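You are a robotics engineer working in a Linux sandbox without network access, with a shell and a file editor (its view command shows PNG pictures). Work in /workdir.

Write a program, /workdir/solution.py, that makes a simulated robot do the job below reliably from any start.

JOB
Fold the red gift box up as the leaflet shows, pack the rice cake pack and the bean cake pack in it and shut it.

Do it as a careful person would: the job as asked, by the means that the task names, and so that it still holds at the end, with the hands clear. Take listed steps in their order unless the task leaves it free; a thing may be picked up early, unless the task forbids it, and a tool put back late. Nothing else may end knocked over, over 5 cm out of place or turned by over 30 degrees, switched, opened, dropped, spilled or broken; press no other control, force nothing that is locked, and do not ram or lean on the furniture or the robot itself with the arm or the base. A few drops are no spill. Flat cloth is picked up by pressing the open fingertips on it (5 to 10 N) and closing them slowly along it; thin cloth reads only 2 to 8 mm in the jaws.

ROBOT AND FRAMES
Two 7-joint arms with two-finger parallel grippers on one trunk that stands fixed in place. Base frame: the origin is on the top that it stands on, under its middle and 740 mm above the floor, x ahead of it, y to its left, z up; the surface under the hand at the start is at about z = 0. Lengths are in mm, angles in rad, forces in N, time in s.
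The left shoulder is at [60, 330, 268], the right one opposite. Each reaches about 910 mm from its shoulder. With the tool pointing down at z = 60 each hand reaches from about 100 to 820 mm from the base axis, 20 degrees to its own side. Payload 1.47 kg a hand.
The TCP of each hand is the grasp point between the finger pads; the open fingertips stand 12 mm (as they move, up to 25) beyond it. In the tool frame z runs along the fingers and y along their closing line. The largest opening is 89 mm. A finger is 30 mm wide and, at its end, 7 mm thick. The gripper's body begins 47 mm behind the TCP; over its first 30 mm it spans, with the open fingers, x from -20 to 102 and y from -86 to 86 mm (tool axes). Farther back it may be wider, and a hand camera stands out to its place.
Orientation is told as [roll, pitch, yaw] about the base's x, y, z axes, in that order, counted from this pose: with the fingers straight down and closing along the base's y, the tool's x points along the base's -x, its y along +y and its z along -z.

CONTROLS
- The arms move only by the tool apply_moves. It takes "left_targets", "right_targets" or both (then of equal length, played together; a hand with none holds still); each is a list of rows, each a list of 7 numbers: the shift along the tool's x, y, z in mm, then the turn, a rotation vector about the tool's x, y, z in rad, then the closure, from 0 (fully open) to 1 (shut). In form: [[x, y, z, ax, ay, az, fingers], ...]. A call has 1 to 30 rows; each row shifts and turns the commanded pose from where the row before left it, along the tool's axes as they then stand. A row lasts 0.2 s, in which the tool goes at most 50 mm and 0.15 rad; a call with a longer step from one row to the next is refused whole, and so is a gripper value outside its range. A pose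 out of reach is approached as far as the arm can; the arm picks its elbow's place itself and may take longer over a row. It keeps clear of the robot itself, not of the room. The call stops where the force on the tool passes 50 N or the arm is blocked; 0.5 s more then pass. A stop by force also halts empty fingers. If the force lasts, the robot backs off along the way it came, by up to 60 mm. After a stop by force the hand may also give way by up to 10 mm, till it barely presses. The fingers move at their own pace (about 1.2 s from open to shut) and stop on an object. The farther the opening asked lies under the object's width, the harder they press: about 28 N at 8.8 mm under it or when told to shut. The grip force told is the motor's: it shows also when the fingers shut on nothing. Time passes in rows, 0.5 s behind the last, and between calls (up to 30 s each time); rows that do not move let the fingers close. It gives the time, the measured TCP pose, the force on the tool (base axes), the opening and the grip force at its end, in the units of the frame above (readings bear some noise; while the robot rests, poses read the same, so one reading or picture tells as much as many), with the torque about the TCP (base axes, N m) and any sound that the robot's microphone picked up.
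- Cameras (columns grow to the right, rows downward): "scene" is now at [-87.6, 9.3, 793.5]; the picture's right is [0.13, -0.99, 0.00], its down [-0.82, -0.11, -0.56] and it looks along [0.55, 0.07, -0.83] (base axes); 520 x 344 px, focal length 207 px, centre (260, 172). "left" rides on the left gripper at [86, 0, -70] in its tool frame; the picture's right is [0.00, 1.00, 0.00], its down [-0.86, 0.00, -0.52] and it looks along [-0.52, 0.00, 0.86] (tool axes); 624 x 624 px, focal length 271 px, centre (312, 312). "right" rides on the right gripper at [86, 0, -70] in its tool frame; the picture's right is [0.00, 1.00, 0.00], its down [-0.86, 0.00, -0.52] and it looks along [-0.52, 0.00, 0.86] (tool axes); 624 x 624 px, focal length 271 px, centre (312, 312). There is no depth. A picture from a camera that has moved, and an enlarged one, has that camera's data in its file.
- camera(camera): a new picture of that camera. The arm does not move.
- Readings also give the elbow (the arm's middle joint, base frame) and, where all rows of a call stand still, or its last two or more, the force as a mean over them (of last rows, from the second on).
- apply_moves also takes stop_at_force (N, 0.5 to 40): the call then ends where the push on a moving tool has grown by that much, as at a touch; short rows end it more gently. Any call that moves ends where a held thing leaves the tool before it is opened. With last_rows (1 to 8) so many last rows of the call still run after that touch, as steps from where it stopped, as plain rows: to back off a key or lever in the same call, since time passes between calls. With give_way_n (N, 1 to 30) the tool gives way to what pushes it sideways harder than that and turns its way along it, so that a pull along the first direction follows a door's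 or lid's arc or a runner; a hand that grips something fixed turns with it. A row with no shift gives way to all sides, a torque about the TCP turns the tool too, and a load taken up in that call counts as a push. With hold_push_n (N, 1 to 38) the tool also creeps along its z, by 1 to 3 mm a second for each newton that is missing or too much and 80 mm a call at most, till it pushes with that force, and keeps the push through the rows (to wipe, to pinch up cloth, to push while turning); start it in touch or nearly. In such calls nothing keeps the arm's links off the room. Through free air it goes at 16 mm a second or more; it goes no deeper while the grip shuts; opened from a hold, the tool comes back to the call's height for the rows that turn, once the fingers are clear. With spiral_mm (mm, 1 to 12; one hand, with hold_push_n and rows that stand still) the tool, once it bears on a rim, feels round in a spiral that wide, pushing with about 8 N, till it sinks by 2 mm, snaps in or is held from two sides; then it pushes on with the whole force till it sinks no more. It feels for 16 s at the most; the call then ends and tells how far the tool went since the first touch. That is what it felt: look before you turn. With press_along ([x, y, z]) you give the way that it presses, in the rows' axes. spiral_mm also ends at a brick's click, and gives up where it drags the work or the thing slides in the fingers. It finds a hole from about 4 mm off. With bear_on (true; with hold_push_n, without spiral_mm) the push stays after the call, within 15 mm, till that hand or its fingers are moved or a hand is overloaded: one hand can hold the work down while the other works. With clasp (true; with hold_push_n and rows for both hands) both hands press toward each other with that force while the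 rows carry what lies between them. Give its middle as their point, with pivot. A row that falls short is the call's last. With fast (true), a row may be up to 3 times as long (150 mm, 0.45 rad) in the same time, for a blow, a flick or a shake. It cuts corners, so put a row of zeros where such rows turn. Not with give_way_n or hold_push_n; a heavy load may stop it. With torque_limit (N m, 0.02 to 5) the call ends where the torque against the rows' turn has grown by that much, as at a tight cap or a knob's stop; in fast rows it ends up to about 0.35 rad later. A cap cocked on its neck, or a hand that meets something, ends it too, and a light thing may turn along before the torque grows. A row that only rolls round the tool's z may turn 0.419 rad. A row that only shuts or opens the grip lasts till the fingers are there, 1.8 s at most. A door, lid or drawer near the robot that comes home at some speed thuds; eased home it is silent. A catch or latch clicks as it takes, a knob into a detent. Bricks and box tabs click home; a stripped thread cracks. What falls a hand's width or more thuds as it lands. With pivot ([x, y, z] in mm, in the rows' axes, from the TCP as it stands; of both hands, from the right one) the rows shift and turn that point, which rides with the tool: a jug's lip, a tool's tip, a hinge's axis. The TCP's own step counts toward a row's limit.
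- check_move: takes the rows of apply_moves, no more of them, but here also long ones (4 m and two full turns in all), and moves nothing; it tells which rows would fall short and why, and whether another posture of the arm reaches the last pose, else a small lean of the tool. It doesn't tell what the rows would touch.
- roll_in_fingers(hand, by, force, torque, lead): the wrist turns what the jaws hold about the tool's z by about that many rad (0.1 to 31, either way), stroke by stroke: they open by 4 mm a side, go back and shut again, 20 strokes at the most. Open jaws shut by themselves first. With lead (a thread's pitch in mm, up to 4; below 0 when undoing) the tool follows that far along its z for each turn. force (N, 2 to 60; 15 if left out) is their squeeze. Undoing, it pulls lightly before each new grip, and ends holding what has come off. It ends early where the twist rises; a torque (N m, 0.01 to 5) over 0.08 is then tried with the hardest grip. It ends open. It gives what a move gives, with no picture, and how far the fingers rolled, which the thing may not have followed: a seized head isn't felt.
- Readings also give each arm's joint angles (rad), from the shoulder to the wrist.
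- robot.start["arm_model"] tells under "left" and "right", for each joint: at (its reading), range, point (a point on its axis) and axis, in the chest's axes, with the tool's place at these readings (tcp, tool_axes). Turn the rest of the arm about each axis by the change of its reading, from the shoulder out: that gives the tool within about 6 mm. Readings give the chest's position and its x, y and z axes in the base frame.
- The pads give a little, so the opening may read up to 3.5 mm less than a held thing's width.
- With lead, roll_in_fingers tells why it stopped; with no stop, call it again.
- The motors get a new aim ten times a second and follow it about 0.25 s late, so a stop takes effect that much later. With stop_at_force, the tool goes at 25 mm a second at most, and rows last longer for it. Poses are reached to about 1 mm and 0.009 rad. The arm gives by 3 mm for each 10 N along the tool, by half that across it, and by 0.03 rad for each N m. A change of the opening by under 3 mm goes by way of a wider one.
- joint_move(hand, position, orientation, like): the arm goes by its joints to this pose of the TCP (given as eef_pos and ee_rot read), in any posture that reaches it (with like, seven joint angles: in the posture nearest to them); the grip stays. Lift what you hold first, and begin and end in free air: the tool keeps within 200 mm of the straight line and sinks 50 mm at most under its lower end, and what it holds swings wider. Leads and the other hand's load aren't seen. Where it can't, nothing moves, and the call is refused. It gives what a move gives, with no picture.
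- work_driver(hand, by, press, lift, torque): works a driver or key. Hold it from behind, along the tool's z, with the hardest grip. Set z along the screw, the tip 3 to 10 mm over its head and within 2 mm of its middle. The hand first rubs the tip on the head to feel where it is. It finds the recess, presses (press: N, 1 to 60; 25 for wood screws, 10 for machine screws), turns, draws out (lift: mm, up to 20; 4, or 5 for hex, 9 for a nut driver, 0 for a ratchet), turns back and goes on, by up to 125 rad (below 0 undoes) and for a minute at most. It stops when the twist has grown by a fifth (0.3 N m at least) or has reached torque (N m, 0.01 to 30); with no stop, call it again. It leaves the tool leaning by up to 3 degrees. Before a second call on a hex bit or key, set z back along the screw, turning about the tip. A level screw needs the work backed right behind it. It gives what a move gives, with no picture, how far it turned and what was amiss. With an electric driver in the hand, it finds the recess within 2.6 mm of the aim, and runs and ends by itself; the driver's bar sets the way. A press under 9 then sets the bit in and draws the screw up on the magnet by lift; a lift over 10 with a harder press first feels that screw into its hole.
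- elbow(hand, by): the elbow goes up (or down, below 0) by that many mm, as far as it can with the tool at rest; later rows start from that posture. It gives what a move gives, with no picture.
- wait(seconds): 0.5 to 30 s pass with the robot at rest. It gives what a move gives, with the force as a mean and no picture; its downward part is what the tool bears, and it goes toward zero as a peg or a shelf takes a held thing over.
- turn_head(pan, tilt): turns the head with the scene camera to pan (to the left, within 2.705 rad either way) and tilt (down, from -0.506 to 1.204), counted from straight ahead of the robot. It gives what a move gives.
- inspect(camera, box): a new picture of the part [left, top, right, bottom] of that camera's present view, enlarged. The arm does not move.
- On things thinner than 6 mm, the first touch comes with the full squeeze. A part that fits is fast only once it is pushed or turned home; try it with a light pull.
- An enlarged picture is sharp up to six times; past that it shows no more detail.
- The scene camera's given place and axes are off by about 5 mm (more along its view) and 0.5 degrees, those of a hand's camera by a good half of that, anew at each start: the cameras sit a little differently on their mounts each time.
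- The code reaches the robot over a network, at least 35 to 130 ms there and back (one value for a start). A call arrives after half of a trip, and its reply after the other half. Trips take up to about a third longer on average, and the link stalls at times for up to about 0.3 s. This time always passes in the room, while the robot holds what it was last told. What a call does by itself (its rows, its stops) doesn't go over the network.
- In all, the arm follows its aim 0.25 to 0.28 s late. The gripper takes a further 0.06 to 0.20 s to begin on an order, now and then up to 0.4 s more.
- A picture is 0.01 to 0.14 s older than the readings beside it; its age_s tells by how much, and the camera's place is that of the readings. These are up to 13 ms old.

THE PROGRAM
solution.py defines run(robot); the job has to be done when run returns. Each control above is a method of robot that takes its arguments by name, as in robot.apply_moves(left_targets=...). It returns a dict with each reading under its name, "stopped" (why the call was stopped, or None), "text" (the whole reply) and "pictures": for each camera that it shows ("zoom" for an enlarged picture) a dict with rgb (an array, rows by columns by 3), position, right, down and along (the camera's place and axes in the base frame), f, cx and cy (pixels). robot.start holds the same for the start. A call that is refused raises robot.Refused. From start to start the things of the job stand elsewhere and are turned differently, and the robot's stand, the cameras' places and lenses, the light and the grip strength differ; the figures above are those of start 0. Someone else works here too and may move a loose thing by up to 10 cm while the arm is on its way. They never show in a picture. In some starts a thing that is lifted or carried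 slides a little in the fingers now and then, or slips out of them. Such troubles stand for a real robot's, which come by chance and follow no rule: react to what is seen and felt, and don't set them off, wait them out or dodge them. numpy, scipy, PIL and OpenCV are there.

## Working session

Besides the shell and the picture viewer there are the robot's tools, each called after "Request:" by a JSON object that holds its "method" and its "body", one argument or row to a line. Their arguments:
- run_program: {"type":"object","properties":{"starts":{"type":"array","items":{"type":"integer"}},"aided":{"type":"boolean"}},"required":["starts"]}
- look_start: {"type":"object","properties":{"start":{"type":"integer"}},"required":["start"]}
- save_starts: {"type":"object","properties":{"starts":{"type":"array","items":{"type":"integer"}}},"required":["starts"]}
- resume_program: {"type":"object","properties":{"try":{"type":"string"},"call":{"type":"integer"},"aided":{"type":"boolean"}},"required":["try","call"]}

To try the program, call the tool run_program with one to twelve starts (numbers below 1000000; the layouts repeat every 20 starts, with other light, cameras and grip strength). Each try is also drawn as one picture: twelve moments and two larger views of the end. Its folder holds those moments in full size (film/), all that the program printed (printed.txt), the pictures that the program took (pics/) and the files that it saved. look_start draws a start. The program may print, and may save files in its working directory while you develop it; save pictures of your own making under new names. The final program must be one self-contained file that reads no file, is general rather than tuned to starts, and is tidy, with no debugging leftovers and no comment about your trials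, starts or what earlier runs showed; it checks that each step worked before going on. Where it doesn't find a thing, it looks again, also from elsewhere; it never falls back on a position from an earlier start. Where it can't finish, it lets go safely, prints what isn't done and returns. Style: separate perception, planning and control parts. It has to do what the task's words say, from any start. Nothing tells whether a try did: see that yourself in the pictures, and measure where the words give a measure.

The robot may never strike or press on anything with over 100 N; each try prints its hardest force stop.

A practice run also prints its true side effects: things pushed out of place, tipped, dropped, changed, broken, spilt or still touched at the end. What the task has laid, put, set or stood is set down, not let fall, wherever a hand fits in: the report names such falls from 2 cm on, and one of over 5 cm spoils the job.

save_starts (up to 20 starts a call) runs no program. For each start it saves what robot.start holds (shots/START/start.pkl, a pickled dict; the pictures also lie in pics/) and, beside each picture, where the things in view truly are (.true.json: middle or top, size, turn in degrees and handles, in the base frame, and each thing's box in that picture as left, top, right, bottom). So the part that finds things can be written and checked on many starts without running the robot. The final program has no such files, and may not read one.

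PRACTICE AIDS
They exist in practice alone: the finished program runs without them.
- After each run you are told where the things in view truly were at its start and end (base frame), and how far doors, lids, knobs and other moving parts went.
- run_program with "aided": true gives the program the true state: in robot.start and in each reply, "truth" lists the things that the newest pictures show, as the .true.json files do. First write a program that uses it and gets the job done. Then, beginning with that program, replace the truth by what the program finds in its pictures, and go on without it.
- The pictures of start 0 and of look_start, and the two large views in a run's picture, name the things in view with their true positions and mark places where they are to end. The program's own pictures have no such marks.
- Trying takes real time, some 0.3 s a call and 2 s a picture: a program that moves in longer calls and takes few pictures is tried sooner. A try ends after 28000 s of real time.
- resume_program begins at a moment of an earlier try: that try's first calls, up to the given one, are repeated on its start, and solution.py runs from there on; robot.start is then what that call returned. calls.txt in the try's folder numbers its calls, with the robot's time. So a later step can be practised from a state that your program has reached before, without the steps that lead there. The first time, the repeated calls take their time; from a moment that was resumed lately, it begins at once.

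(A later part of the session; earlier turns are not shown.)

Request:
{"method": "run_program", "body": {
  "starts": [240,242,243,244,245,246,247,249,254,259,248,241],
  "aided": false
}}

```text
start 240: the program ran to its end; ended at 708 s after 569 calls; force stops 0; side effects: none; picture: runs/070_start240/film.png
truly, at the start (base frame, mm): red gift box middle [276.0, 161.0, 2.0], turned 95.0 degrees; rice cake pack middle [721.0, 221.0, 17.0], turned 136.0 degrees; red gift box inside top [275.0, 161.0, 3.0], turned 95.0 degrees; bean cake pack middle [652.0, 149.0, 17.0], turned 136.0 degrees; red gift box right front ear middle [357.0, 285.0, 2.0], turned to -0.0 degrees (shut 90.0, open 0.0); leaflet middle [275.0, -108.0, 133.0], turned -179.0 degrees; red gift box left front ear middle [376.0, 52.0, 2.0], turned to -0.0 degrees (shut 90.0, open 0.0); red gift box right side middle [267.0, 278.0, 2.0], turned to -0.0 degrees (shut 90.0, open 0.0); red gift box inner wall middle [438.0, 174.0, 2.0], turned to -0.0 degrees (shut 90.0, open 0.0); red gift box wall top middle [405.0, 171.0, 2.0], turned to -0.0 degrees (shut 90.0, open 0.0); red gift box front wall middle [371.0, 169.0, 2.0], turned to -0.0 degrees (shut 90.0, open 0.0); red gift box left side middle [286.0, 44.0, 2.0], turned to -0.0 degrees (shut 90.0, open 0.0); red gift box right back ear middle [177.0, 270.0, 2.0], turned to 0.0 degrees (shut 90.0, open 0.0); red gift box left back ear middle [196.0, 37.0, 2.0], turned to 0.0 degrees (shut 90.0, open 0.0); bamboo board middle [687.0, 185.0, 6.0], turned 136.0 degrees; red gift box back wall middle [182.0, 153.0, 2.0], turned to -0.0 degrees (shut 90.0, open 0.0)
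truly, at the end (base frame, mm): red gift box middle [441.0, 180.0, 2.0], turned 90.0 degrees; red gift box left lid wing middle [437.0, 100.0, 40.0], turned to 93.1 degrees (shut 90.0, open 0.0); red gift box right lid wing middle [436.0, 261.0, 40.0], turned to 93.7 degrees (shut 90.0, open 0.0); red gift box left side middle [442.0, 94.0, 32.0], turned to 89.4 degrees (shut 90.0, open 0.0); red gift box right side middle [441.0, 267.0, 32.0], turned to 89.6 degrees (shut 90.0, open 0.0); red gift box left front ear middle [503.0, 123.0, 32.0], turned to 89.6 degrees (shut 90.0, open 0.0); red gift box wall top middle [502.0, 181.0, 63.0], turned to 87.5 degrees (shut 90.0, open 0.0); red gift box lid middle [434.0, 180.0, 62.0], turned to 92.7 degrees (shut 90.0, open 0.0); red gift box left back ear middle [381.0, 123.0, 32.0], turned to 89.5 degrees (shut 90.0, open 0.0); red gift box lid flap middle [494.0, 181.0, 35.0], turned to 87.2 degrees (shut 90.0, open 0.0); red gift box inner wall middle [498.0, 181.0, 33.0], turned to 91.8 degrees (shut 90.0, open 0.0); red gift box front wall middle [506.0, 181.0, 32.0], turned to 89.5 degrees (shut 90.0, open 0.0); red gift box back wall middle [376.0, 180.0, 32.0], turned to 88.0 degrees (shut 90.0, open 0.0); leaflet middle [275.0, -108.0, 133.0], turned -179.0 degrees; bamboo board middle [687.0, 185.0, 6.0], turned 136.0 degrees; racket charging dock middle [840.0, -230.0, 301.0], turned -90.0 degrees
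truly, parts that move: red gift box right front ear turns from 90 (shut) to 0 (open) degrees: -0 at the start, -7.1 to 159.6 on the way, 89.6 at the end; red gift box left front ear turns from 90 (shut) to 0 (open) degrees: -0 at the start, -5 to 156.7 on the way, 89.6 at the end; red gift box right side turns from 90 (shut) to 0 (open) degrees: -0 at the start, -0 to 138.3 on the way, 89.6 at the end; red gift box inner wall turns from 90 (shut) to 0 (open) degrees: -0 at the start, -0 to 119.8 on the way, 91.8 at the end; red gift box wall top turns from 90 (shut) to 0 (open) degrees: -0 at the start, -0 to 89.8 on the way, 87.5 at the end; red gift box front wall turns from 90 (shut) to 0 (open) degrees: -0 at the start, -0 to 91.1 on the way, 89.5 at the end; red gift box left side turns from 90 (shut) to 0 (open) degrees: -0 at the start, -0 to 137.3 on the way, 89.4 at the end; red gift box right back ear turns from 90 (shut) to 0 (open) degrees: 0 at the start, -7 to 158.6 on the way, 89.5 at the end
The box is folded, packed and shut.

start 242: the program ran to its end; ended at 699 s after 574 calls; force stops 0; side effects: none; picture: runs/070_start242/film.png
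truly, at the start (base frame, mm): red gift box middle [395.0, 159.0, 2.0], turned 75.0 degrees; rice cake pack middle [736.0, 85.0, 17.0], turned -31.0 degrees; red gift box inside top [394.0, 160.0, 3.0], turned 75.0 degrees; bean cake pack middle [788.0, 170.0, 17.0], turned -31.0 degrees; red gift box right side middle [426.0, 272.0, 2.0], turned to -0.0 degrees (shut 90.0, open 0.0); red gift box right back ear middle [339.0, 296.0, 2.0], turned to 0.0 degrees (shut 90.0, open 0.0); leaflet middle [344.0, -108.0, 133.0], turned -179.0 degrees; red gift box right front ear middle [513.0, 249.0, 2.0], turned to -0.0 degrees (shut 90.0, open 0.0); red gift box left front ear middle [452.0, 23.0, 2.0], turned to -0.0 degrees (shut 90.0, open 0.0); red gift box back wall middle [304.0, 184.0, 2.0], turned to -0.0 degrees (shut 90.0, open 0.0); red gift box right lid wing middle [242.0, 309.0, 2.0], turned to 0.0 degrees (shut 90.0, open 0.0); red gift box front wall middle [487.0, 135.0, 2.0], turned to -0.0 degrees (shut 90.0, open 0.0); red gift box inner wall middle [552.0, 117.0, 2.0], turned to -0.0 degrees (shut 90.0, open 0.0); red gift box wall top middle [519.0, 126.0, 2.0], turned to -0.0 degrees (shut 90.0, open 0.0); red gift box lid middle [217.0, 208.0, 2.0], turned to -0.0 degrees (shut 90.0, open 0.0); red gift box left side middle [365.0, 46.0, 2.0], turned to -0.0 degrees (shut 90.0, open 0.0)
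truly, at the end (base frame, mm): red gift box middle [432.0, 177.0, 2.0], turned 92.0 degrees; red gift box left lid wing middle [430.0, 96.0, 39.0], turned to 93.2 degrees (shut 90.0, open 0.0); red gift box right lid wing middle [424.0, 257.0, 39.0], turned to 93.3 degrees (shut 90.0, open 0.0); red gift box left side middle [435.0, 90.0, 32.0], turned to 89.5 degrees (shut 90.0, open 0.0); red gift box right side middle [428.0, 263.0, 32.0], turned to 89.5 degrees (shut 90.0, open 0.0); red gift box left front ear middle [495.0, 122.0, 32.0], turned to 89.6 degrees (shut 90.0, open 0.0); red gift box wall top middle [493.0, 179.0, 63.0], turned to 88.2 degrees (shut 90.0, open 0.0); red gift box lid middle [424.0, 176.0, 61.0], turned to 93.5 degrees (shut 90.0, open 0.0); leaflet middle [344.0, -108.0, 133.0], turned -179.0 degrees; red gift box left back ear middle [373.0, 117.0, 32.0], turned to 89.5 degrees (shut 90.0, open 0.0); red gift box lid flap middle [484.0, 179.0, 33.0], turned to 86.3 degrees (shut 90.0, open 0.0); red gift box inner wall middle [489.0, 179.0, 33.0], turned to 91.2 degrees (shut 90.0, open 0.0); red gift box front wall middle [496.0, 179.0, 32.0], turned to 89.5 degrees (shut 90.0, open 0.0); red gift box back wall middle [366.0, 174.0, 32.0], turned to 88.0 degrees (shut 90.0, open 0.0); bamboo board middle [762.0, 127.0, 6.0], turned -31.0 degrees
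truly, parts that move: red gift box right side turns from 90 (shut) to 0 (open) degrees: -0 at the start, -0 to 137.3 on the way, 89.5 at the end; red gift box right back ear turns from 90 (shut) to 0 (open) degrees: 0 at the start, -5.1 to 159.8 on the way, 89.5 at the end; red gift box right front ear turns from 90 (shut) to 0 (open) degrees: -0 at the start, -5.1 to 159.4 on the way, 89.6 at the end; red gift box left front ear turns from 90 (shut) to 0 (open) degrees: -0 at the start, -4.1 to 155.9 on the way, 89.6 at the end; red gift box back wall turns from 90 (shut) to 0 (open) degrees: -0 at the start, -1 to 90.4 on the way, 88 at the end; red gift box right lid wing turns from 90 (shut) to 0 (open) degrees: 0 at the start, 0 to 163.5 on the way, 93.3 at the end; red gift box front wall turns from 90 (shut) to 0 (open) degrees: -0 at the start, -0 to 91.1 on the way, 89.5 at the end; red gift box inner wall turns from 90 (shut) to 0 (open) degrees: -0 at the start, -0 to 121.9 on the way, 91.2 at the end
The box is folded, packed and shut.

start 243: the program ran to its end; ended at 726 s after 595 calls; force stops 0; side effects: none; picture: runs/070_start243/film.png
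truly, at the start (base frame, mm): red gift box middle [313.0, 171.0, 2.0], turned 100.0 degrees; rice cake pack middle [748.0, 109.0, 17.0], turned 42.0 degrees; red gift box inside top [311.0, 171.0, 3.0], turned 100.0 degrees; bean cake pack middle [680.0, 183.0, 17.0], turned 42.0 degrees; leaflet middle [285.0, -114.0, 133.0], turned 178.0 degrees; red gift box left front ear middle [422.0, 72.0, 2.0], turned to -0.0 degrees (shut 90.0, open 0.0); red gift box left side middle [334.0, 56.0, 2.0], turned to -0.0 degrees (shut 90.0, open 0.0); red gift box left back ear middle [245.0, 40.0, 2.0], turned to 0.0 degrees (shut 90.0, open 0.0); red gift box front wall middle [406.0, 188.0, 2.0], turned to -0.0 degrees (shut 90.0, open 0.0); red gift box wall top middle [440.0, 194.0, 2.0], turned to -0.0 degrees (shut 90.0, open 0.0); red gift box inner wall middle [473.0, 199.0, 2.0], turned to -0.0 degrees (shut 90.0, open 0.0); red gift box right front ear middle [381.0, 302.0, 2.0], turned to -0.0 degrees (shut 90.0, open 0.0); red gift box right side middle [293.0, 286.0, 2.0], turned to -0.0 degrees (shut 90.0, open 0.0); red gift box back wall middle [220.0, 154.0, 2.0], turned to -0.0 degrees (shut 90.0, open 0.0); bamboo board middle [714.0, 146.0, 6.0], turned 42.0 degrees; red gift box left lid wing middle [147.0, 36.0, 2.0], turned to 0.0 degrees (shut 90.0, open 0.0)
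truly, at the end (base frame, mm): red gift box middle [451.0, 166.0, 2.0], turned 88.0 degrees; red gift box left lid wing middle [443.0, 86.0, 39.0], turned to 93.7 degrees (shut 90.0, open 0.0); red gift box right lid wing middle [450.0, 248.0, 39.0], turned to 92.8 degrees (shut 90.0, open 0.0); red gift box left side middle [447.0, 80.0, 32.0], turned to 89.5 degrees (shut 90.0, open 0.0); red gift box right side middle [454.0, 253.0, 32.0], turned to 89.5 degrees (shut 90.0, open 0.0); red gift box left front ear middle [509.0, 107.0, 32.0], turned to 89.6 degrees (shut 90.0, open 0.0); red gift box wall top middle [512.0, 164.0, 63.0], turned to 87.8 degrees (shut 90.0, open 0.0); red gift box lid middle [444.0, 167.0, 61.0], turned to 93.2 degrees (shut 90.0, open 0.0); red gift box left back ear middle [387.0, 112.0, 32.0], turned to 89.5 degrees (shut 90.0, open 0.0); red gift box lid flap middle [503.0, 164.0, 34.0], turned to 86.7 degrees (shut 90.0, open 0.0); red gift box inner wall middle [508.0, 164.0, 33.0], turned to 91.6 degrees (shut 90.0, open 0.0); red gift box front wall middle [515.0, 164.0, 32.0], turned to 89.5 degrees (shut 90.0, open 0.0); red gift box back wall middle [386.0, 169.0, 32.0], turned to 88.0 degrees (shut 90.0, open 0.0); leaflet middle [285.0, -114.0, 133.0], turned 178.0 degrees; bamboo board middle [714.0, 146.0, 6.0], turned 42.0 degrees; racket charging dock middle [840.0, -230.0, 301.0], turned -90.0 degrees
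truly, parts that move: red gift box left front ear turns from 90 (shut) to 0 (open) degrees: -0 at the start, -4.7 to 157.7 on the way, 89.6 at the end; red gift box left side turns from 90 (shut) to 0 (open) degrees: -0 at the start, -0 to 137.1 on the way, 89.5 at the end; red gift box left back ear turns from 90 (shut) to 0 (open) degrees: 0 at the start, -4.7 to 157 on the way, 89.5 at the end; red gift box front wall turns from 90 (shut) to 0 (open) degrees: -0 at the start, -0 to 91.2 on the way, 89.5 at the end; red gift box wall top turns from 90 (shut) to 0 (open) degrees: -0 at the start, -0 to 89.9 on the way, 87.8 at the end; red gift box inner wall turns from 90 (shut) to 0 (open) degrees: -0 at the start, -0 to 119.3 on the way, 91.6 at the end; red gift box right front ear turns from 90 (shut) to 0 (open) degrees: -0 at the start, -5.9 to 160 on the way, 89.6 at the end; red gift box right side turns from 90 (shut) to 0 (open) degrees: -0 at the start, -0 to 137.7 on the way, 89.5 at the end
The box is folded, packed and shut.

start 244: the program ran to its end; ended at 700 s after 570 calls; force stops 0; side effects: none; picture: runs/070_start244/film.png
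truly, at the start (base frame, mm): red gift box middle [272.0, 161.0, 2.0], turned 75.0 degrees; rice cake pack middle [676.0, 144.0, 17.0], turned 170.0 degrees; red gift box inside top [270.0, 162.0, 3.0], turned 75.0 degrees; bean cake pack middle [658.0, 45.0, 17.0], turned 170.0 degrees; leaflet middle [312.0, -109.0, 133.0], turned 175.0 degrees; red gift box right front ear middle [389.0, 251.0, 2.0], turned to -0.0 degrees (shut 90.0, open 0.0); red gift box inner wall middle [428.0, 119.0, 2.0], turned to -0.0 degrees (shut 90.0, open 0.0); bamboo board middle [667.0, 95.0, 6.0], turned 170.0 degrees; red gift box right side middle [302.0, 275.0, 2.0], turned to -0.0 degrees (shut 90.0, open 0.0); red gift box left front ear middle [329.0, 25.0, 2.0], turned to -0.0 degrees (shut 90.0, open 0.0); red gift box wall top middle [396.0, 128.0, 2.0], turned to -0.0 degrees (shut 90.0, open 0.0); red gift box front wall middle [363.0, 137.0, 2.0], turned to -0.0 degrees (shut 90.0, open 0.0); racket charging dock middle [840.0, -230.0, 301.0], turned -90.0 degrees; red gift box right back ear middle [215.0, 298.0, 2.0], turned to 0.0 degrees (shut 90.0, open 0.0); red gift box left side middle [241.0, 48.0, 2.0], turned to -0.0 degrees (shut 90.0, open 0.0); red gift box back wall middle [180.0, 186.0, 2.0], turned to -0.0 degrees (shut 90.0, open 0.0)
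truly, at the end (base frame, mm): red gift box middle [450.0, 167.0, 2.0], turned 88.0 degrees; red gift box left lid wing middle [442.0, 86.0, 40.0], turned to 92.2 degrees (shut 90.0, open 0.0); red gift box right lid wing middle [449.0, 248.0, 41.0], turned to 93.6 degrees (shut 90.0, open 0.0); red gift box left side middle [446.0, 80.0, 32.0], turned to 89.3 degrees (shut 90.0, open 0.0); red gift box right side middle [453.0, 254.0, 32.0], turned to 89.6 degrees (shut 90.0, open 0.0); red gift box left front ear middle [508.0, 107.0, 32.0], turned to 89.6 degrees (shut 90.0, open 0.0); red gift box wall top middle [511.0, 165.0, 63.0], turned to 87.6 degrees (shut 90.0, open 0.0); red gift box lid middle [443.0, 168.0, 62.0], turned to 92.1 degrees (shut 90.0, open 0.0); red gift box left back ear middle [386.0, 112.0, 32.0], turned to 89.5 degrees (shut 90.0, open 0.0); red gift box lid flap middle [502.0, 165.0, 37.0], turned to 87.8 degrees (shut 90.0, open 0.0); red gift box inner wall middle [507.0, 165.0, 33.0], turned to 91.8 degrees (shut 90.0, open 0.0); red gift box front wall middle [514.0, 165.0, 32.0], turned to 89.5 degrees (shut 90.0, open 0.0); leaflet middle [312.0, -109.0, 133.0], turned 175.0 degrees; red gift box back wall middle [385.0, 170.0, 32.0], turned to 87.9 degrees (shut 90.0, open 0.0); bamboo board middle [667.0, 94.0, 6.0], turned 170.0 degrees
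truly, parts that move: red gift box right front ear turns from 90 (shut) to 0 (open) degrees: -0 at the start, -3.1 to 160 on the way, 89.6 at the end; red gift box inner wall turns from 90 (shut) to 0 (open) degrees: -0 at the start, -0 to 119.5 on the way, 91.8 at the end; red gift box right side turns from 90 (shut) to 0 (open) degrees: -0 at the start, -0 to 136.1 on the way, 89.6 at the end; red gift box left front ear turns from 90 (shut) to 0 (open) degrees: -0 at the start, -3.7 to 156.4 on the way, 89.6 at the end; red gift box wall top turns from 90 (shut) to 0 (open) degrees: -0 at the start, -0 to 90 on the way, 87.6 at the end; red gift box front wall turns from 90 (shut) to 0 (open) degrees: -0 at the start, -0 to 90.9 on the way, 89.5 at the end; red gift box right back ear turns from 90 (shut) to 0 (open) degrees: 0 at the start, -3 to 159.3 on the way, 89.5 at the end; red gift box left side turns from 90 (shut) to 0 (open) degrees: -0 at the start, -0 to 136.5 on the way, 89.3 at the end
The box is folded, packed and shut.

start 245: the program ran to its end; ended at 674 s after 570 calls; force stops 0; side effects: none; picture: runs/070_start245/film.png
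truly, at the start (base frame, mm): red gift box middle [302.0, 169.0, 2.0], turned 107.0 degrees; rice cake pack middle [665.0, 109.0, 17.0], turned -27.0 degrees; red gift box inside top [300.0, 169.0, 3.0], turned 107.0 degrees; bean cake pack middle [710.0, 199.0, 17.0], turned -27.0 degrees; leaflet middle [309.0, -106.0, 133.0], turned -165.0 degrees; red gift box left front ear middle [423.0, 84.0, 2.0], turned to -0.0 degrees (shut 90.0, open 0.0); red gift box right front ear middle [353.0, 308.0, 2.0], turned to -0.0 degrees (shut 90.0, open 0.0); red gift box left side middle [336.0, 57.0, 2.0], turned to -0.0 degrees (shut 90.0, open 0.0); red gift box right side middle [267.0, 281.0, 2.0], turned to -0.0 degrees (shut 90.0, open 0.0); red gift box inner wall middle [457.0, 217.0, 2.0], turned to -0.0 degrees (shut 90.0, open 0.0); red gift box wall top middle [425.0, 208.0, 2.0], turned to -0.0 degrees (shut 90.0, open 0.0); red gift box front wall middle [392.0, 197.0, 2.0], turned to -0.0 degrees (shut 90.0, open 0.0); bamboo board middle [688.0, 154.0, 6.0], turned -27.0 degrees; red gift box right back ear middle [181.0, 254.0, 2.0], turned to 0.0 degrees (shut 90.0, open 0.0); red gift box left back ear middle [250.0, 31.0, 2.0], turned to 0.0 degrees (shut 90.0, open 0.0); racket charging dock middle [840.0, -230.0, 301.0], turned -90.0 degrees
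truly, at the end (base frame, mm): red gift box middle [412.0, 153.0, 2.0], turned 89.0 degrees; red gift box left lid wing middle [405.0, 72.0, 39.0], turned to 92.1 degrees (shut 90.0, open 0.0); red gift box right lid wing middle [409.0, 234.0, 39.0], turned to 93.6 degrees (shut 90.0, open 0.0); red gift box left side middle [410.0, 66.0, 32.0], turned to 89.5 degrees (shut 90.0, open 0.0); red gift box right side middle [414.0, 240.0, 32.0], turned to 89.5 degrees (shut 90.0, open 0.0); red gift box left front ear middle [472.0, 94.0, 32.0], turned to 89.6 degrees (shut 90.0, open 0.0); red gift box wall top middle [473.0, 152.0, 63.0], turned to 87.9 degrees (shut 90.0, open 0.0); leaflet middle [309.0, -106.0, 133.0], turned -165.0 degrees; red gift box lid middle [405.0, 153.0, 61.0], turned to 93.5 degrees (shut 90.0, open 0.0); red gift box left back ear middle [350.0, 97.0, 32.0], turned to 89.5 degrees (shut 90.0, open 0.0); red gift box right back ear middle [352.0, 212.0, 32.0], turned to 89.5 degrees (shut 90.0, open 0.0); red gift box lid flap middle [465.0, 152.0, 33.0], turned to 86.3 degrees (shut 90.0, open 0.0); red gift box inner wall middle [469.0, 152.0, 33.0], turned to 91.5 degrees (shut 90.0, open 0.0); red gift box front wall middle [476.0, 152.0, 32.0], turned to 89.5 degrees (shut 90.0, open 0.0); red gift box back wall middle [347.0, 154.0, 32.0], turned to 88.0 degrees (shut 90.0, open 0.0); bamboo board middle [688.0, 154.0, 6.0], turned -27.0 degrees
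truly, parts that move: red gift box left front ear turns from 90 (shut) to 0 (open) degrees: -0 at the start, -4.7 to 158.3 on the way, 89.6 at the end; red gift box right front ear turns from 90 (shut) to 0 (open) degrees: -0 at the start, -5.2 to 159.1 on the way, 89.6 at the end; red gift box left side turns from 90 (shut) to 0 (open) degrees: -0 at the start, -0 to 137.1 on the way, 89.5 at the end; red gift box right side turns from 90 (shut) to 0 (open) degrees: -0 at the start, -0 to 137.4 on the way, 89.5 at the end; red gift box inner wall turns from 90 (shut) to 0 (open) degrees: -0 at the start, -0 to 123 on the way, 91.5 at the end; red gift box wall top turns from 90 (shut) to 0 (open) degrees: -0 at the start, -0 to 90 on the way, 87.9 at the end; red gift box front wall turns from 90 (shut) to 0 (open) degrees: -0 at the start, -0 to 91 on the way, 89.5 at the end; red gift box right back ear turns from 90 (shut) to 0 (open) degrees: 0 at the start, -5.2 to 160.9 on the way, 89.5 at the end
The box is folded, packed and shut.

start 246: the program ran to its end; ended at 718 s after 594 calls; force stops 0; side effects: none; picture: runs/070_start246/film.png
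truly, at the start (base frame, mm): red gift box middle [426.0, 239.0, 2.0], turned 113.0 degrees; rice cake pack middle [820.0, 59.0, 17.0], turned 12.0 degrees; red gift box inside top [425.0, 239.0, 3.0], turned 113.0 degrees; bean cake pack middle [800.0, 157.0, 17.0], turned 12.0 degrees; red gift box right front ear middle [463.0, 382.0, 2.0], turned to -0.0 degrees (shut 90.0, open 0.0); red gift box right side middle [380.0, 347.0, 2.0], turned to -0.0 degrees (shut 90.0, open 0.0); red gift box front wall middle [514.0, 277.0, 2.0], turned to -0.0 degrees (shut 90.0, open 0.0); red gift box wall top middle [545.0, 290.0, 2.0], turned to 0.0 degrees (shut 90.0, open 0.0); red gift box inner wall middle [575.0, 303.0, 2.0], turned to 0.0 degrees (shut 90.0, open 0.0); red gift box right back ear middle [298.0, 311.0, 2.0], turned to 0.0 degrees (shut 90.0, open 0.0); red gift box back wall middle [339.0, 202.0, 2.0], turned to -0.0 degrees (shut 90.0, open 0.0); red gift box left front ear middle [555.0, 167.0, 2.0], turned to -0.0 degrees (shut 90.0, open 0.0); red gift box left side middle [473.0, 132.0, 2.0], turned to -0.0 degrees (shut 90.0, open 0.0); red gift box right lid wing middle [213.0, 261.0, 2.0], turned to 0.0 degrees (shut 90.0, open 0.0); leaflet middle [371.0, -128.0, 133.0], turned 172.0 degrees; red gift box lid middle [257.0, 167.0, 2.0], turned to -0.0 degrees (shut 90.0, open 0.0)
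truly, at the end (base frame, mm): red gift box middle [442.0, 153.0, 2.0], turned 85.0 degrees; red gift box left lid wing middle [431.0, 73.0, 40.0], turned to 93.2 degrees (shut 90.0, open 0.0); red gift box right lid wing middle [445.0, 234.0, 40.0], turned to 93.6 degrees (shut 90.0, open 0.0); red gift box left side middle [435.0, 67.0, 32.0], turned to 89.4 degrees (shut 90.0, open 0.0); red gift box right side middle [449.0, 240.0, 32.0], turned to 89.8 degrees (shut 90.0, open 0.0); leaflet middle [371.0, -128.0, 133.0], turned 172.0 degrees; red gift box left front ear middle [498.0, 91.0, 32.0], turned to 89.6 degrees (shut 90.0, open 0.0); red gift box wall top middle [503.0, 148.0, 63.0], turned to 87.5 degrees (shut 90.0, open 0.0); red gift box lid middle [435.0, 154.0, 62.0], turned to 92.8 degrees (shut 90.0, open 0.0); red gift box left back ear middle [377.0, 101.0, 32.0], turned to 89.5 degrees (shut 90.0, open 0.0); red gift box lid flap middle [495.0, 149.0, 35.0], turned to 87.1 degrees (shut 90.0, open 0.0); red gift box inner wall middle [499.0, 148.0, 33.0], turned to 91.8 degrees (shut 90.0, open 0.0); red gift box front wall middle [506.0, 148.0, 32.0], turned to 89.5 degrees (shut 90.0, open 0.0); red gift box back wall middle [377.0, 159.0, 32.0], turned to 88.0 degrees (shut 90.0, open 0.0); bamboo board middle [810.0, 108.0, 6.0], turned 12.0 degrees
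truly, parts that move: red gift box right front ear turns from 90 (shut) to 0 (open) degrees: -0 at the start, -5.1 to 159.7 on the way, 89.6 at the end; red gift box right side turns from 90 (shut) to 0 (open) degrees: -0 at the start, -0 to 137.3 on the way, 89.8 at the end; red gift box front wall turns from 90 (shut) to 0 (open) degrees: -0 at the start, -0 to 91.1 on the way, 89.5 at the end; red gift box wall top turns from 90 (shut) to 0 (open) degrees: 0 at the start, 0 to 89.8 on the way, 87.5 at the end; red gift box inner wall turns from 90 (shut) to 0 (open) degrees: 0 at the start, 0 to 117.6 on the way, 91.8 at the end; red gift box right back ear turns from 90 (shut) to 0 (open) degrees: 0 at the start, -5.1 to 162 on the way, 89.5 at the end; red gift box back wall turns from 90 (shut) to 0 (open) degrees: -0 at the start, -0.9 to 90.4 on the way, 88 at the end; red gift box left front ear turns from 90 (shut) to 0 (open) degrees: -0 at the start, -4.5 to 156.1 on the way, 89.6 at the end
The box is folded, packed and shut.

start 247: the program ran to its end; ended at 739 s after 583 calls; force stops 0; side effects: none; picture: runs/070_start247/film.png
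truly, at the start (base frame, mm): red gift box middle [320.0, 163.0, 2.0], turned 93.0 degrees; rice cake pack middle [624.0, 50.0, 17.0], turned -79.0 degrees; red gift box inside top [319.0, 163.0, 3.0], turned 93.0 degrees; bean cake pack middle [722.0, 69.0, 17.0], turned -79.0 degrees; leaflet middle [310.0, -87.0, 133.0], turned -178.0 degrees; red gift box right front ear middle [405.0, 284.0, 2.0], turned to -0.0 degrees (shut 90.0, open 0.0); red gift box right side middle [315.0, 280.0, 2.0], turned to -0.0 degrees (shut 90.0, open 0.0); red gift box front wall middle [415.0, 168.0, 2.0], turned to -0.0 degrees (shut 90.0, open 0.0); red gift box wall top middle [449.0, 169.0, 2.0], turned to -0.0 degrees (shut 90.0, open 0.0); red gift box right back ear middle [225.0, 276.0, 2.0], turned to 0.0 degrees (shut 90.0, open 0.0); red gift box inner wall middle [482.0, 171.0, 2.0], turned to -0.0 degrees (shut 90.0, open 0.0); red gift box left front ear middle [416.0, 50.0, 2.0], turned to -0.0 degrees (shut 90.0, open 0.0); red gift box left side middle [326.0, 46.0, 2.0], turned to -0.0 degrees (shut 90.0, open 0.0); red gift box back wall middle [226.0, 159.0, 2.0], turned to -0.0 degrees (shut 90.0, open 0.0); red gift box left back ear middle [236.0, 42.0, 2.0], turned to 0.0 degrees (shut 90.0, open 0.0); red gift box right lid wing middle [129.0, 259.0, 2.0], turned to 0.0 degrees (shut 90.0, open 0.0)
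truly, at the end (base frame, mm): red gift box middle [429.0, 192.0, 2.0], turned 95.0 degrees; red gift box left lid wing middle [431.0, 111.0, 40.0], turned to 93.5 degrees (shut 90.0, open 0.0); red gift box right lid wing middle [418.0, 272.0, 40.0], turned to 93.8 degrees (shut 90.0, open 0.0); red gift box left side middle [435.0, 106.0, 32.0], turned to 89.4 degrees (shut 90.0, open 0.0); red gift box right side middle [422.0, 279.0, 32.0], turned to 89.7 degrees (shut 90.0, open 0.0); red gift box left front ear middle [494.0, 140.0, 32.0], turned to 89.6 degrees (shut 90.0, open 0.0); red gift box wall top middle [489.0, 197.0, 63.0], turned to 87.9 degrees (shut 90.0, open 0.0); red gift box lid middle [421.0, 192.0, 62.0], turned to 92.6 degrees (shut 90.0, open 0.0); red gift box left back ear middle [372.0, 130.0, 32.0], turned to 89.5 degrees (shut 90.0, open 0.0); red gift box right back ear middle [363.0, 244.0, 32.0], turned to 89.5 degrees (shut 90.0, open 0.0); red gift box lid flap middle [481.0, 196.0, 35.0], turned to 87.2 degrees (shut 90.0, open 0.0); red gift box inner wall middle [486.0, 197.0, 33.0], turned to 91.4 degrees (shut 90.0, open 0.0); red gift box front wall middle [493.0, 197.0, 32.0], turned to 89.5 degrees (shut 90.0, open 0.0); leaflet middle [310.0, -87.0, 133.0], turned -178.0 degrees; red gift box back wall middle [364.0, 187.0, 32.0], turned to 88.0 degrees (shut 90.0, open 0.0); bamboo board middle [673.0, 60.0, 6.0], turned -79.0 degrees
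truly, parts that move: red gift box right front ear turns from 90 (shut) to 0 (open) degrees: -0 at the start, -5.5 to 160.5 on the way, 89.6 at the end; red gift box right side turns from 90 (shut) to 0 (open) degrees: -0 at the start, -0 to 137.5 on the way, 89.7 at the end; red gift box front wall turns from 90 (shut) to 0 (open) degrees: -0 at the start, -0 to 91 on the way, 89.5 at the end; red gift box wall top turns from 90 (shut) to 0 (open) degrees: -0 at the start, -0 to 90.2 on the way, 87.9 at the end; red gift box right back ear turns from 90 (shut) to 0 (open) degrees: 0 at the start, -5.4 to 159.7 on the way, 89.5 at the end; red gift box inner wall turns from 90 (shut) to 0 (open) degrees: -0 at the start, -0 to 122 on the way, 91.4 at the end; red gift box left front ear turns from 90 (shut) to 0 (open) degrees: -0 at the start, -3.4 to 157.4 on the way, 89.6 at the end; red gift box left side turns from 90 (shut) to 0 (open) degrees: -0 at the start, -0 to 136.3 on the way, 89.4 at the end
The box is folded, packed and shut.

start 249: the program ran to its end; ended at 714 s after 572 calls; force stops 0; side effects: none; picture: runs/070_start249/film.png
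truly, at the start (base frame, mm): red gift box middle [316.0, 162.0, 2.0], turned 96.0 degrees; rice cake pack middle [705.0, 223.0, 17.0], turned 180.0 degrees; red gift box inside top [314.0, 162.0, 3.0], turned 96.0 degrees; bean cake pack middle [705.0, 123.0, 17.0], turned 180.0 degrees; leaflet middle [313.0, -99.0, 133.0], turned -175.0 degrees; red gift box right front ear middle [393.0, 288.0, 2.0], turned to -0.0 degrees (shut 90.0, open 0.0); red gift box left front ear middle [418.0, 56.0, 2.0], turned to -0.0 degrees (shut 90.0, open 0.0); red gift box right side middle [303.0, 279.0, 2.0], turned to -0.0 degrees (shut 90.0, open 0.0); red gift box left side middle [329.0, 46.0, 2.0], turned to -0.0 degrees (shut 90.0, open 0.0); red gift box inner wall middle [477.0, 180.0, 2.0], turned to -0.0 degrees (shut 90.0, open 0.0); red gift box wall top middle [444.0, 176.0, 2.0], turned to -0.0 degrees (shut 90.0, open 0.0); red gift box front wall middle [410.0, 172.0, 2.0], turned to -0.0 degrees (shut 90.0, open 0.0); red gift box right back ear middle [213.0, 268.0, 2.0], turned to 0.0 degrees (shut 90.0, open 0.0); red gift box left back ear middle [239.0, 36.0, 2.0], turned to 0.0 degrees (shut 90.0, open 0.0); red gift box back wall middle [222.0, 152.0, 2.0], turned to -0.0 degrees (shut 90.0, open 0.0); bamboo board middle [705.0, 173.0, 6.0], turned 180.0 degrees
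truly, at the end (base frame, mm): red gift box middle [418.0, 185.0, 2.0], turned 95.0 degrees; red gift box left lid wing middle [420.0, 104.0, 40.0], turned to 93.0 degrees (shut 90.0, open 0.0); red gift box right lid wing middle [407.0, 265.0, 41.0], turned to 94.2 degrees (shut 90.0, open 0.0); red gift box left side middle [425.0, 99.0, 32.0], turned to 89.3 degrees (shut 90.0, open 0.0); red gift box right side middle [410.0, 272.0, 32.0], turned to 89.6 degrees (shut 90.0, open 0.0); red gift box left front ear middle [483.0, 133.0, 32.0], turned to 89.6 degrees (shut 90.0, open 0.0); red gift box wall top middle [478.0, 190.0, 63.0], turned to 88.0 degrees (shut 90.0, open 0.0); red gift box lid middle [410.0, 185.0, 62.0], turned to 92.1 degrees (shut 90.0, open 0.0); red gift box left back ear middle [362.0, 123.0, 32.0], turned to 89.5 degrees (shut 90.0, open 0.0); red gift box lid flap middle [470.0, 190.0, 36.0], turned to 87.7 degrees (shut 90.0, open 0.0); red gift box inner wall middle [475.0, 190.0, 33.0], turned to 91.3 degrees (shut 90.0, open 0.0); red gift box front wall middle [482.0, 191.0, 32.0], turned to 89.5 degrees (shut 90.0, open 0.0); leaflet middle [313.0, -99.0, 133.0], turned -175.0 degrees; red gift box back wall middle [353.0, 180.0, 32.0], turned to 87.9 degrees (shut 90.0, open 0.0); bamboo board middle [705.0, 173.0, 6.0], turned 180.0 degrees
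truly, parts that move: red gift box right front ear turns from 90 (shut) to 0 (open) degrees: -0 at the start, -5.9 to 160.5 on the way, 89.6 at the end; red gift box left front ear turns from 90 (shut) to 0 (open) degrees: -0 at the start, -3.9 to 155.5 on the way, 89.6 at the end; red gift box right side turns from 90 (shut) to 0 (open) degrees: -0 at the start, -0 to 137.4 on the way, 89.6 at the end; red gift box left side turns from 90 (shut) to 0 (open) degrees: -0 at the start, -0 to 136.6 on the way, 89.3 at the end; red gift box inner wall turns from 90 (shut) to 0 (open) degrees: -0 at the start, -0 to 118.9 on the way, 91.3 at the end; red gift box wall top turns from 90 (shut) to 0 (open) degrees: -0 at the start, -0 to 90.1 on the way, 88 at the end; red gift box front wall turns from 90 (shut) to 0 (open) degrees: -0 at the start, -0 to 91 on the way, 89.5 at the end; red gift box right back ear turns from 90 (shut) to 0 (open) degrees: 0 at the start, -5.9 to 160.9 on the way, 89.5 at the end
The box is folded, packed and shut.

start 254: the program ran to its end; ended at 812 s after 615 calls; force stops 0; side effects: none; picture: runs/070_start254/film.png
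truly, at the start (base frame, mm): red gift box middle [429.0, -56.0, 2.0], turned 53.0 degrees; rice cake pack middle [738.0, -263.0, 17.0], turned -141.0 degrees; red gift box inside top [427.0, -55.0, 3.0], turned 53.0 degrees; bean cake pack middle [801.0, -340.0, 17.0], turned -141.0 degrees; leaflet middle [222.0, -256.0, 133.0], turned 133.0 degrees; red gift box left front ear middle [429.0, -203.0, 2.0], turned to -0.0 degrees (shut 90.0, open 0.0); red gift box right back ear middle [428.0, 92.0, 2.0], turned to 0.0 degrees (shut 90.0, open 0.0); red gift box back wall middle [354.0, 2.0, 2.0], turned to -0.0 degrees (shut 90.0, open 0.0); red gift box right lid wing middle [343.0, 141.0, 2.0], turned to 0.0 degrees (shut 90.0, open 0.0); red gift box left side middle [358.0, -149.0, 2.0], turned to -0.0 degrees (shut 90.0, open 0.0); red gift box lid middle [283.0, 57.0, 2.0], turned to -0.0 degrees (shut 90.0, open 0.0); red gift box right side middle [500.0, 37.0, 2.0], turned to -0.0 degrees (shut 90.0, open 0.0); red gift box lid flap middle [215.0, 108.0, 2.0], turned to -0.0 degrees (shut 90.0, open 0.0); red gift box left back ear middle [286.0, -94.0, 2.0], turned to 0.0 degrees (shut 90.0, open 0.0); red gift box front wall middle [504.0, -113.0, 2.0], turned to -0.0 degrees (shut 90.0, open 0.0); red gift box wall top middle [531.0, -134.0, 2.0], turned to -0.0 degrees (shut 90.0, open 0.0)
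truly, at the end (base frame, mm): red gift box middle [416.0, 15.0, 2.0], turned 65.0 degrees; red gift box left lid wing middle [378.0, -56.0, 40.0], turned to 93.8 degrees (shut 90.0, open 0.0); red gift box right lid wing middle [447.0, 89.0, 40.0], turned to 94.1 degrees (shut 90.0, open 0.0); red gift box left side middle [379.0, -64.0, 32.0], turned to 89.3 degrees (shut 90.0, open 0.0); red gift box right side middle [453.0, 93.0, 32.0], turned to 89.7 degrees (shut 90.0, open 0.0); red gift box wall top middle [471.0, -12.0, 63.0], turned to 87.6 degrees (shut 90.0, open 0.0); red gift box lid middle [410.0, 18.0, 62.0], turned to 92.2 degrees (shut 90.0, open 0.0); leaflet middle [234.0, -246.0, 133.0], turned 131.0 degrees; red gift box left back ear middle [336.0, -11.0, 32.0], turned to 89.5 degrees (shut 90.0, open 0.0); red gift box lid flap middle [464.0, -8.0, 36.0], turned to 87.6 degrees (shut 90.0, open 0.0); red gift box inner wall middle [468.0, -10.0, 33.0], turned to 91.7 degrees (shut 90.0, open 0.0); red gift box front wall middle [474.0, -13.0, 32.0], turned to 89.5 degrees (shut 90.0, open 0.0); red gift box back wall middle [357.0, 43.0, 32.0], turned to 87.9 degrees (shut 90.0, open 0.0)
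truly, parts that move: red gift box left front ear turns from 90 (shut) to 0 (open) degrees: -0 at the start, -5.6 to 157.1 on the way, 89.6 at the end; red gift box right back ear turns from 90 (shut) to 0 (open) degrees: 0 at the start, -4.7 to 159.9 on the way, 89.5 at the end; red gift box back wall turns from 90 (shut) to 0 (open) degrees: -0 at the start, -0.2 to 88.6 on the way, 87.9 at the end; red gift box right lid wing turns from 90 (shut) to 0 (open) degrees: 0 at the start, 0 to 163.4 on the way, 94.1 at the end; red gift box left side turns from 90 (shut) to 0 (open) degrees: -0 at the start, -0 to 137.6 on the way, 89.3 at the end; red gift box lid turns from 90 (shut) to 0 (open) degrees: -0 at the start, -0.1 to 92.3 on the way, 92.2 at the end; red gift box right side turns from 90 (shut) to 0 (open) degrees: -0 at the start, -0 to 137.1 on the way, 89.7 at the end; red gift box lid flap turns from 90 (shut) to 0 (open) degrees: -0 at the start, -0 to 100.9 on the way, 87.6 at the end
The box is folded, packed and shut.

start 259: the program ran to its end; ended at 752 s after 592 calls; force stops 0; side effects: none; picture: runs/070_start259/film.png
truly, at the start (base frame, mm): red gift box middle [472.0, 248.0, 2.0], turned 92.0 degrees; rice cake pack middle [766.0, 24.0, 17.0], turned 154.0 degrees; red gift box inside top [470.0, 248.0, 3.0], turned 92.0 degrees; bean cake pack middle [722.0, -65.0, 17.0], turned 154.0 degrees; red gift box right side middle [468.0, 365.0, 2.0], turned to -0.0 degrees (shut 90.0, open 0.0); red gift box back wall middle [377.0, 245.0, 2.0], turned to -0.0 degrees (shut 90.0, open 0.0); red gift box right back ear middle [378.0, 362.0, 2.0], turned to 0.0 degrees (shut 90.0, open 0.0); red gift box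 front wall middle [567.0, 250.0, 2.0], turned to -0.0 degrees (shut 90.0, open 0.0); red gift box right front ear middle [559.0, 367.0, 2.0], turned to -0.0 degrees (shut 90.0, open 0.0); red gift box wall top middle [600.0, 251.0, 2.0], turned to 0.0 degrees (shut 90.0, open 0.0); red gift box left side middle [475.0, 130.0, 2.0], turned to -0.0 degrees (shut 90.0, open 0.0); red gift box left back ear middle [385.0, 128.0, 2.0], turned to 0.0 degrees (shut 90.0, open 0.0); red gift box lid middle [288.0, 242.0, 2.0], turned to -0.0 degrees (shut 90.0, open 0.0); red gift box inner wall middle [634.0, 252.0, 2.0], turned to 0.0 degrees (shut 90.0, open 0.0); red gift box left front ear middle [565.0, 133.0, 2.0], turned to -0.0 degrees (shut 90.0, open 0.0); red gift box right lid wing middle [282.0, 346.0, 2.0], turned to 0.0 degrees (shut 90.0, open 0.0)
truly, at the end (base frame, mm): red gift box middle [408.0, 198.0, 2.0], turned 98.0 degrees; red gift box left lid wing middle [415.0, 117.0, 39.0], turned to 92.8 degrees (shut 90.0, open 0.0); red gift box right lid wing middle [391.0, 277.0, 39.0], turned to 94.0 degrees (shut 90.0, open 0.0); red gift box left side middle [420.0, 112.0, 32.0], turned to 89.5 degrees (shut 90.0, open 0.0); red gift box right side middle [395.0, 284.0, 32.0], turned to 89.6 degrees (shut 90.0, open 0.0); leaflet middle [366.0, -73.0, 133.0], turned -173.0 degrees; red gift box left front ear middle [476.0, 150.0, 32.0], turned to 89.6 degrees (shut 90.0, open 0.0); red gift box wall top middle [468.0, 207.0, 63.0], turned to 88.3 degrees (shut 90.0, open 0.0); red gift box lid middle [401.0, 197.0, 61.0], turned to 93.3 degrees (shut 90.0, open 0.0); red gift box left back ear middle [356.0, 132.0, 32.0], turned to 89.5 degrees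 (shut 90.0, open 0.0); red gift box lid flap middle [460.0, 205.0, 34.0], turned to 86.6 degrees (shut 90.0, open 0.0); red gift box inner wall middle [464.0, 206.0, 33.0], turned to 91.0 degrees (shut 90.0, open 0.0); red gift box front wall middle [471.0, 207.0, 32.0], turned to 89.5 degrees (shut 90.0, open 0.0); red gift box back wall middle [343.0, 188.0, 32.0], turned to 88.0 degrees (shut 90.0, open 0.0); bamboo board middle [744.0, -21.0, 6.0], turned 154.0 degrees
truly, parts that move: red gift box right side turns from 90 (shut) to 0 (open) degrees: -0 at the start, -0 to 137.5 on the way, 89.6 at the end; red gift box back wall turns from 90 (shut) to 0 (open) degrees: -0 at the start, -1.3 to 90.4 on the way, 88 at the end; red gift box right back ear turns from 90 (shut) to 0 (open) degrees: 0 at the start, -5.4 to 159.5 on the way, 89.5 at the end; red gift box front wall turns from 90 (shut) to 0 (open) degrees: -0 at the start, -0 to 91.1 on the way, 89.5 at the end; red gift box right front ear turns from 90 (shut) to 0 (open) degrees: -0 at the start, -5.4 to 160.4 on the way, 89.6 at the end; red gift box wall top turns from 90 (shut) to 0 (open) degrees: 0 at the start, 0 to 90.3 on the way, 88.3 at the end; red gift box left side turns from 90 (shut) to 0 (open) degrees: -0 at the start, -0 to 136.5 on the way, 89.5 at the end; red gift box left back ear turns from 90 (shut) to 0 (open) degrees: 0 at the start, -3.7 to 156.2 on the way, 89.5 at the end
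The box is folded, packed and shut.

start 248: the program ran to its end; ended at 763 s after 616 calls; force stops 0; side effects: none; picture: runs/070_start248/film.png
truly, at the start (base frame, mm): red gift box middle [408.0, 144.0, 2.0], turned 99.0 degrees; rice cake pack middle [788.0, 95.0, 17.0], turned -113.0 degrees; red gift box inside top [407.0, 144.0, 3.0], turned 99.0 degrees; bean cake pack middle [880.0, 55.0, 17.0], turned -113.0 degrees; leaflet middle [365.0, -127.0, 133.0], turned -173.0 degrees; red gift box left side middle [427.0, 29.0, 2.0], turned to -0.0 degrees (shut 90.0, open 0.0); red gift box left front ear middle [516.0, 43.0, 2.0], turned to -0.0 degrees (shut 90.0, open 0.0); red gift box left back ear middle [338.0, 15.0, 2.0], turned to 0.0 degrees (shut 90.0, open 0.0); red gift box front wall middle [502.0, 160.0, 2.0], turned to -0.0 degrees (shut 90.0, open 0.0); red gift box left lid wing middle [240.0, 12.0, 2.0], turned to 0.0 degrees (shut 90.0, open 0.0); red gift box right side middle [390.0, 260.0, 2.0], turned to -0.0 degrees (shut 90.0, open 0.0); red gift box back wall middle [315.0, 129.0, 2.0], turned to -0.0 degrees (shut 90.0, open 0.0); red gift box wall top middle [535.0, 165.0, 2.0], turned to -0.0 degrees (shut 90.0, open 0.0); red gift box right back ear middle [301.0, 246.0, 2.0], turned to 0.0 degrees (shut 90.0, open 0.0); red gift box right front ear middle [479.0, 274.0, 2.0], turned to -0.0 degrees (shut 90.0, open 0.0); red gift box inner wall middle [568.0, 170.0, 2.0], turned to -0.0 degrees (shut 90.0, open 0.0)
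truly, at the end (base frame, mm): red gift box middle [417.0, 165.0, 2.0], turned 92.0 degrees; red gift box right lid wing middle [410.0, 245.0, 40.0], turned to 93.9 degrees (shut 90.0, open 0.0); red gift box right side middle [414.0, 251.0, 32.0], turned to 89.6 degrees (shut 90.0, open 0.0); red gift box left lid wing middle [416.0, 84.0, 40.0], turned to 93.4 degrees (shut 90.0, open 0.0); red gift box left side middle [420.0, 78.0, 32.0], turned to 89.4 degrees (shut 90.0, open 0.0); red gift box wall top middle [478.0, 167.0, 63.0], turned to 88.3 degrees (shut 90.0, open 0.0); red gift box left front ear middle [480.0, 109.0, 32.0], turned to 89.6 degrees (shut 90.0, open 0.0); leaflet middle [365.0, -127.0, 133.0], turned -173.0 degrees; red gift box lid middle [410.0, 164.0, 62.0], turned to 92.6 degrees (shut 90.0, open 0.0); red gift box lid flap middle [470.0, 166.0, 35.0], turned to 87.3 degrees (shut 90.0, open 0.0); red gift box inner wall middle [474.0, 167.0, 33.0], turned to 91.0 degrees (shut 90.0, open 0.0); red gift box left back ear middle [358.0, 105.0, 32.0], turned to 89.5 degrees (shut 90.0, open 0.0); red gift box front wall middle [482.0, 167.0, 32.0], turned to 89.5 degrees (shut 90.0, open 0.0); red gift box back wall middle [352.0, 162.0, 32.0], turned to 88.0 degrees (shut 90.0, open 0.0); bamboo board middle [834.0, 75.0, 6.0], turned -113.0 degrees
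truly, parts that move: red gift box left side turns from 90 (shut) to 0 (open) degrees: -0 at the start, -0 to 136.7 on the way, 89.4 at the end; red gift box left front ear turns from 90 (shut) to 0 (open) degrees: -0 at the start, -4 to 166.9 on the way, 89.6 at the end; red gift box left back ear turns from 90 (shut) to 0 (open) degrees: 0 at the start, -4 to 157 on the way, 89.5 at the end; red gift box front wall turns from 90 (shut) to 0 (open) degrees: -0 at the start, -0 to 90.8 on the way, 89.5 at the end; red gift box left lid wing turns from 90 (shut) to 0 (open) degrees: 0 at the start, 0 to 163.5 on the way, 93.4 at the end; red gift box right side turns from 90 (shut) to 0 (open) degrees: -0 at the start, -0 to 137.2 on the way, 89.6 at the end; red gift box back wall turns from 90 (shut) to 0 (open) degrees: -0 at the start, -1.1 to 89.4 on the way, 88 at the end; red gift box wall top turns from 90 (shut) to 0 (open) degrees: -0 at the start, -0 to 90.3 on the way, 88.3 at the end
The box is folded, packed and shut.

start 241: the program ran to its end; ended at 674 s after 565 calls; force stops 0; side effects: none; picture: runs/070_start241/film.png
truly, at the start (base frame, mm): red gift box middle [294.0, 168.0, 2.0], turned 95.0 degrees; rice cake pack middle [631.0, 221.0, 17.0], turned -56.0 degrees; red gift box inside top [292.0, 168.0, 3.0], turned 95.0 degrees; bean cake pack middle [713.0, 278.0, 17.0], turned -56.0 degrees; red gift box left front ear middle [394.0, 60.0, 2.0], turned to -0.0 degrees (shut 90.0, open 0.0); leaflet middle [283.0, -90.0, 133.0], turned -174.0 degrees; red gift box inner wall middle [455.0, 183.0, 2.0], turned to -0.0 degrees (shut 90.0, open 0.0); red gift box left side middle [304.0, 52.0, 2.0], turned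 to -0.0 degrees (shut 90.0, open 0.0); red gift box wall top middle [422.0, 180.0, 2.0], turned to -0.0 degrees (shut 90.0, open 0.0); red gift box front wall middle [388.0, 177.0, 2.0], turned to -0.0 degrees (shut 90.0, open 0.0); red gift box left back ear middle [215.0, 44.0, 2.0], turned to 0.0 degrees (shut 90.0, open 0.0); red gift box right front ear middle [373.0, 293.0, 2.0], turned to -0.0 degrees (shut 90.0, open 0.0); red gift box right side middle [284.0, 285.0, 2.0], turned to -0.0 degrees (shut 90.0, open 0.0); red gift box back wall middle [200.0, 160.0, 2.0], turned to -0.0 degrees (shut 90.0, open 0.0); bamboo board middle [672.0, 249.0, 6.0], turned -56.0 degrees; red gift box right back ear middle [194.0, 277.0, 2.0], turned to 0.0 degrees (shut 90.0, open 0.0)
truly, at the end (base frame, mm): red gift box middle [416.0, 189.0, 2.0], turned 97.0 degrees; red gift box left lid wing middle [421.0, 107.0, 38.0], turned to 91.9 degrees (shut 90.0, open 0.0); red gift box right lid wing middle [402.0, 268.0, 38.0], turned to 93.7 degrees (shut 90.0, open 0.0); red gift box left side middle [427.0, 103.0, 32.0], turned to 89.7 degrees (shut 90.0, open 0.0); red gift box right side middle [406.0, 275.0, 32.0], turned to 89.7 degrees (shut 90.0, open 0.0); red gift box left front ear middle [484.0, 139.0, 32.0], turned to 89.6 degrees (shut 90.0, open 0.0); red gift box wall top middle [477.0, 196.0, 63.0], turned to 88.3 degrees (shut 90.0, open 0.0); red gift box lid middle [409.0, 188.0, 60.0], turned to 94.3 degrees (shut 90.0, open 0.0); red gift box left back ear middle [363.0, 125.0, 32.0], turned to 89.5 degrees (shut 90.0, open 0.0); red gift box inner wall middle [473.0, 195.0, 33.0], turned to 91.0 degrees (shut 90.0, open 0.0); red gift box lid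 flap middle [469.0, 195.0, 32.0], turned to 85.6 degrees (shut 90.0, open 0.0); red gift box front wall middle [480.0, 196.0, 32.0], turned to 89.5 degrees (shut 90.0, open 0.0); red gift box back wall middle [352.0, 181.0, 32.0], turned to 88.1 degrees (shut 90.0, open 0.0); leaflet middle [283.0, -90.0, 133.0], turned -174.0 degrees; bamboo board middle [672.0, 249.0, 6.0], turned -56.0 degrees
truly, parts that move: red gift box left front ear turns from 90 (shut) to 0 (open) degrees: -0 at the start, -5.8 to 155.8 on the way, 89.6 at the end; red gift box inner wall turns from 90 (shut) to 0 (open) degrees: -0 at the start, -0 to 119.3 on the way, 91 at the end; red gift box left side turns from 90 (shut) to 0 (open) degrees: -0 at the start, -0 to 137.7 on the way, 89.7 at the end; red gift box wall top turns from 90 (shut) to 0 (open) degrees: -0 at the start, -0 to 90.5 on the way, 88.3 at the end; red gift box front wall turns from 90 (shut) to 0 (open) degrees: -0 at the start, -0 to 91 on the way, 89.5 at the end; red gift box left back ear turns from 90 (shut) to 0 (open) degrees: 0 at the start, -5.8 to 156.5 on the way, 89.5 at the end; red gift box right front ear turns from 90 (shut) to 0 (open) degrees: -0 at the start, -4.9 to 159.4 on the way, 89.6 at the end; red gift box right side turns from 90 (shut) to 0 (open) degrees: -0 at the start, -0 to 137.2 on the way, 89.7 at the end
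The box is folded, packed and shut.
```

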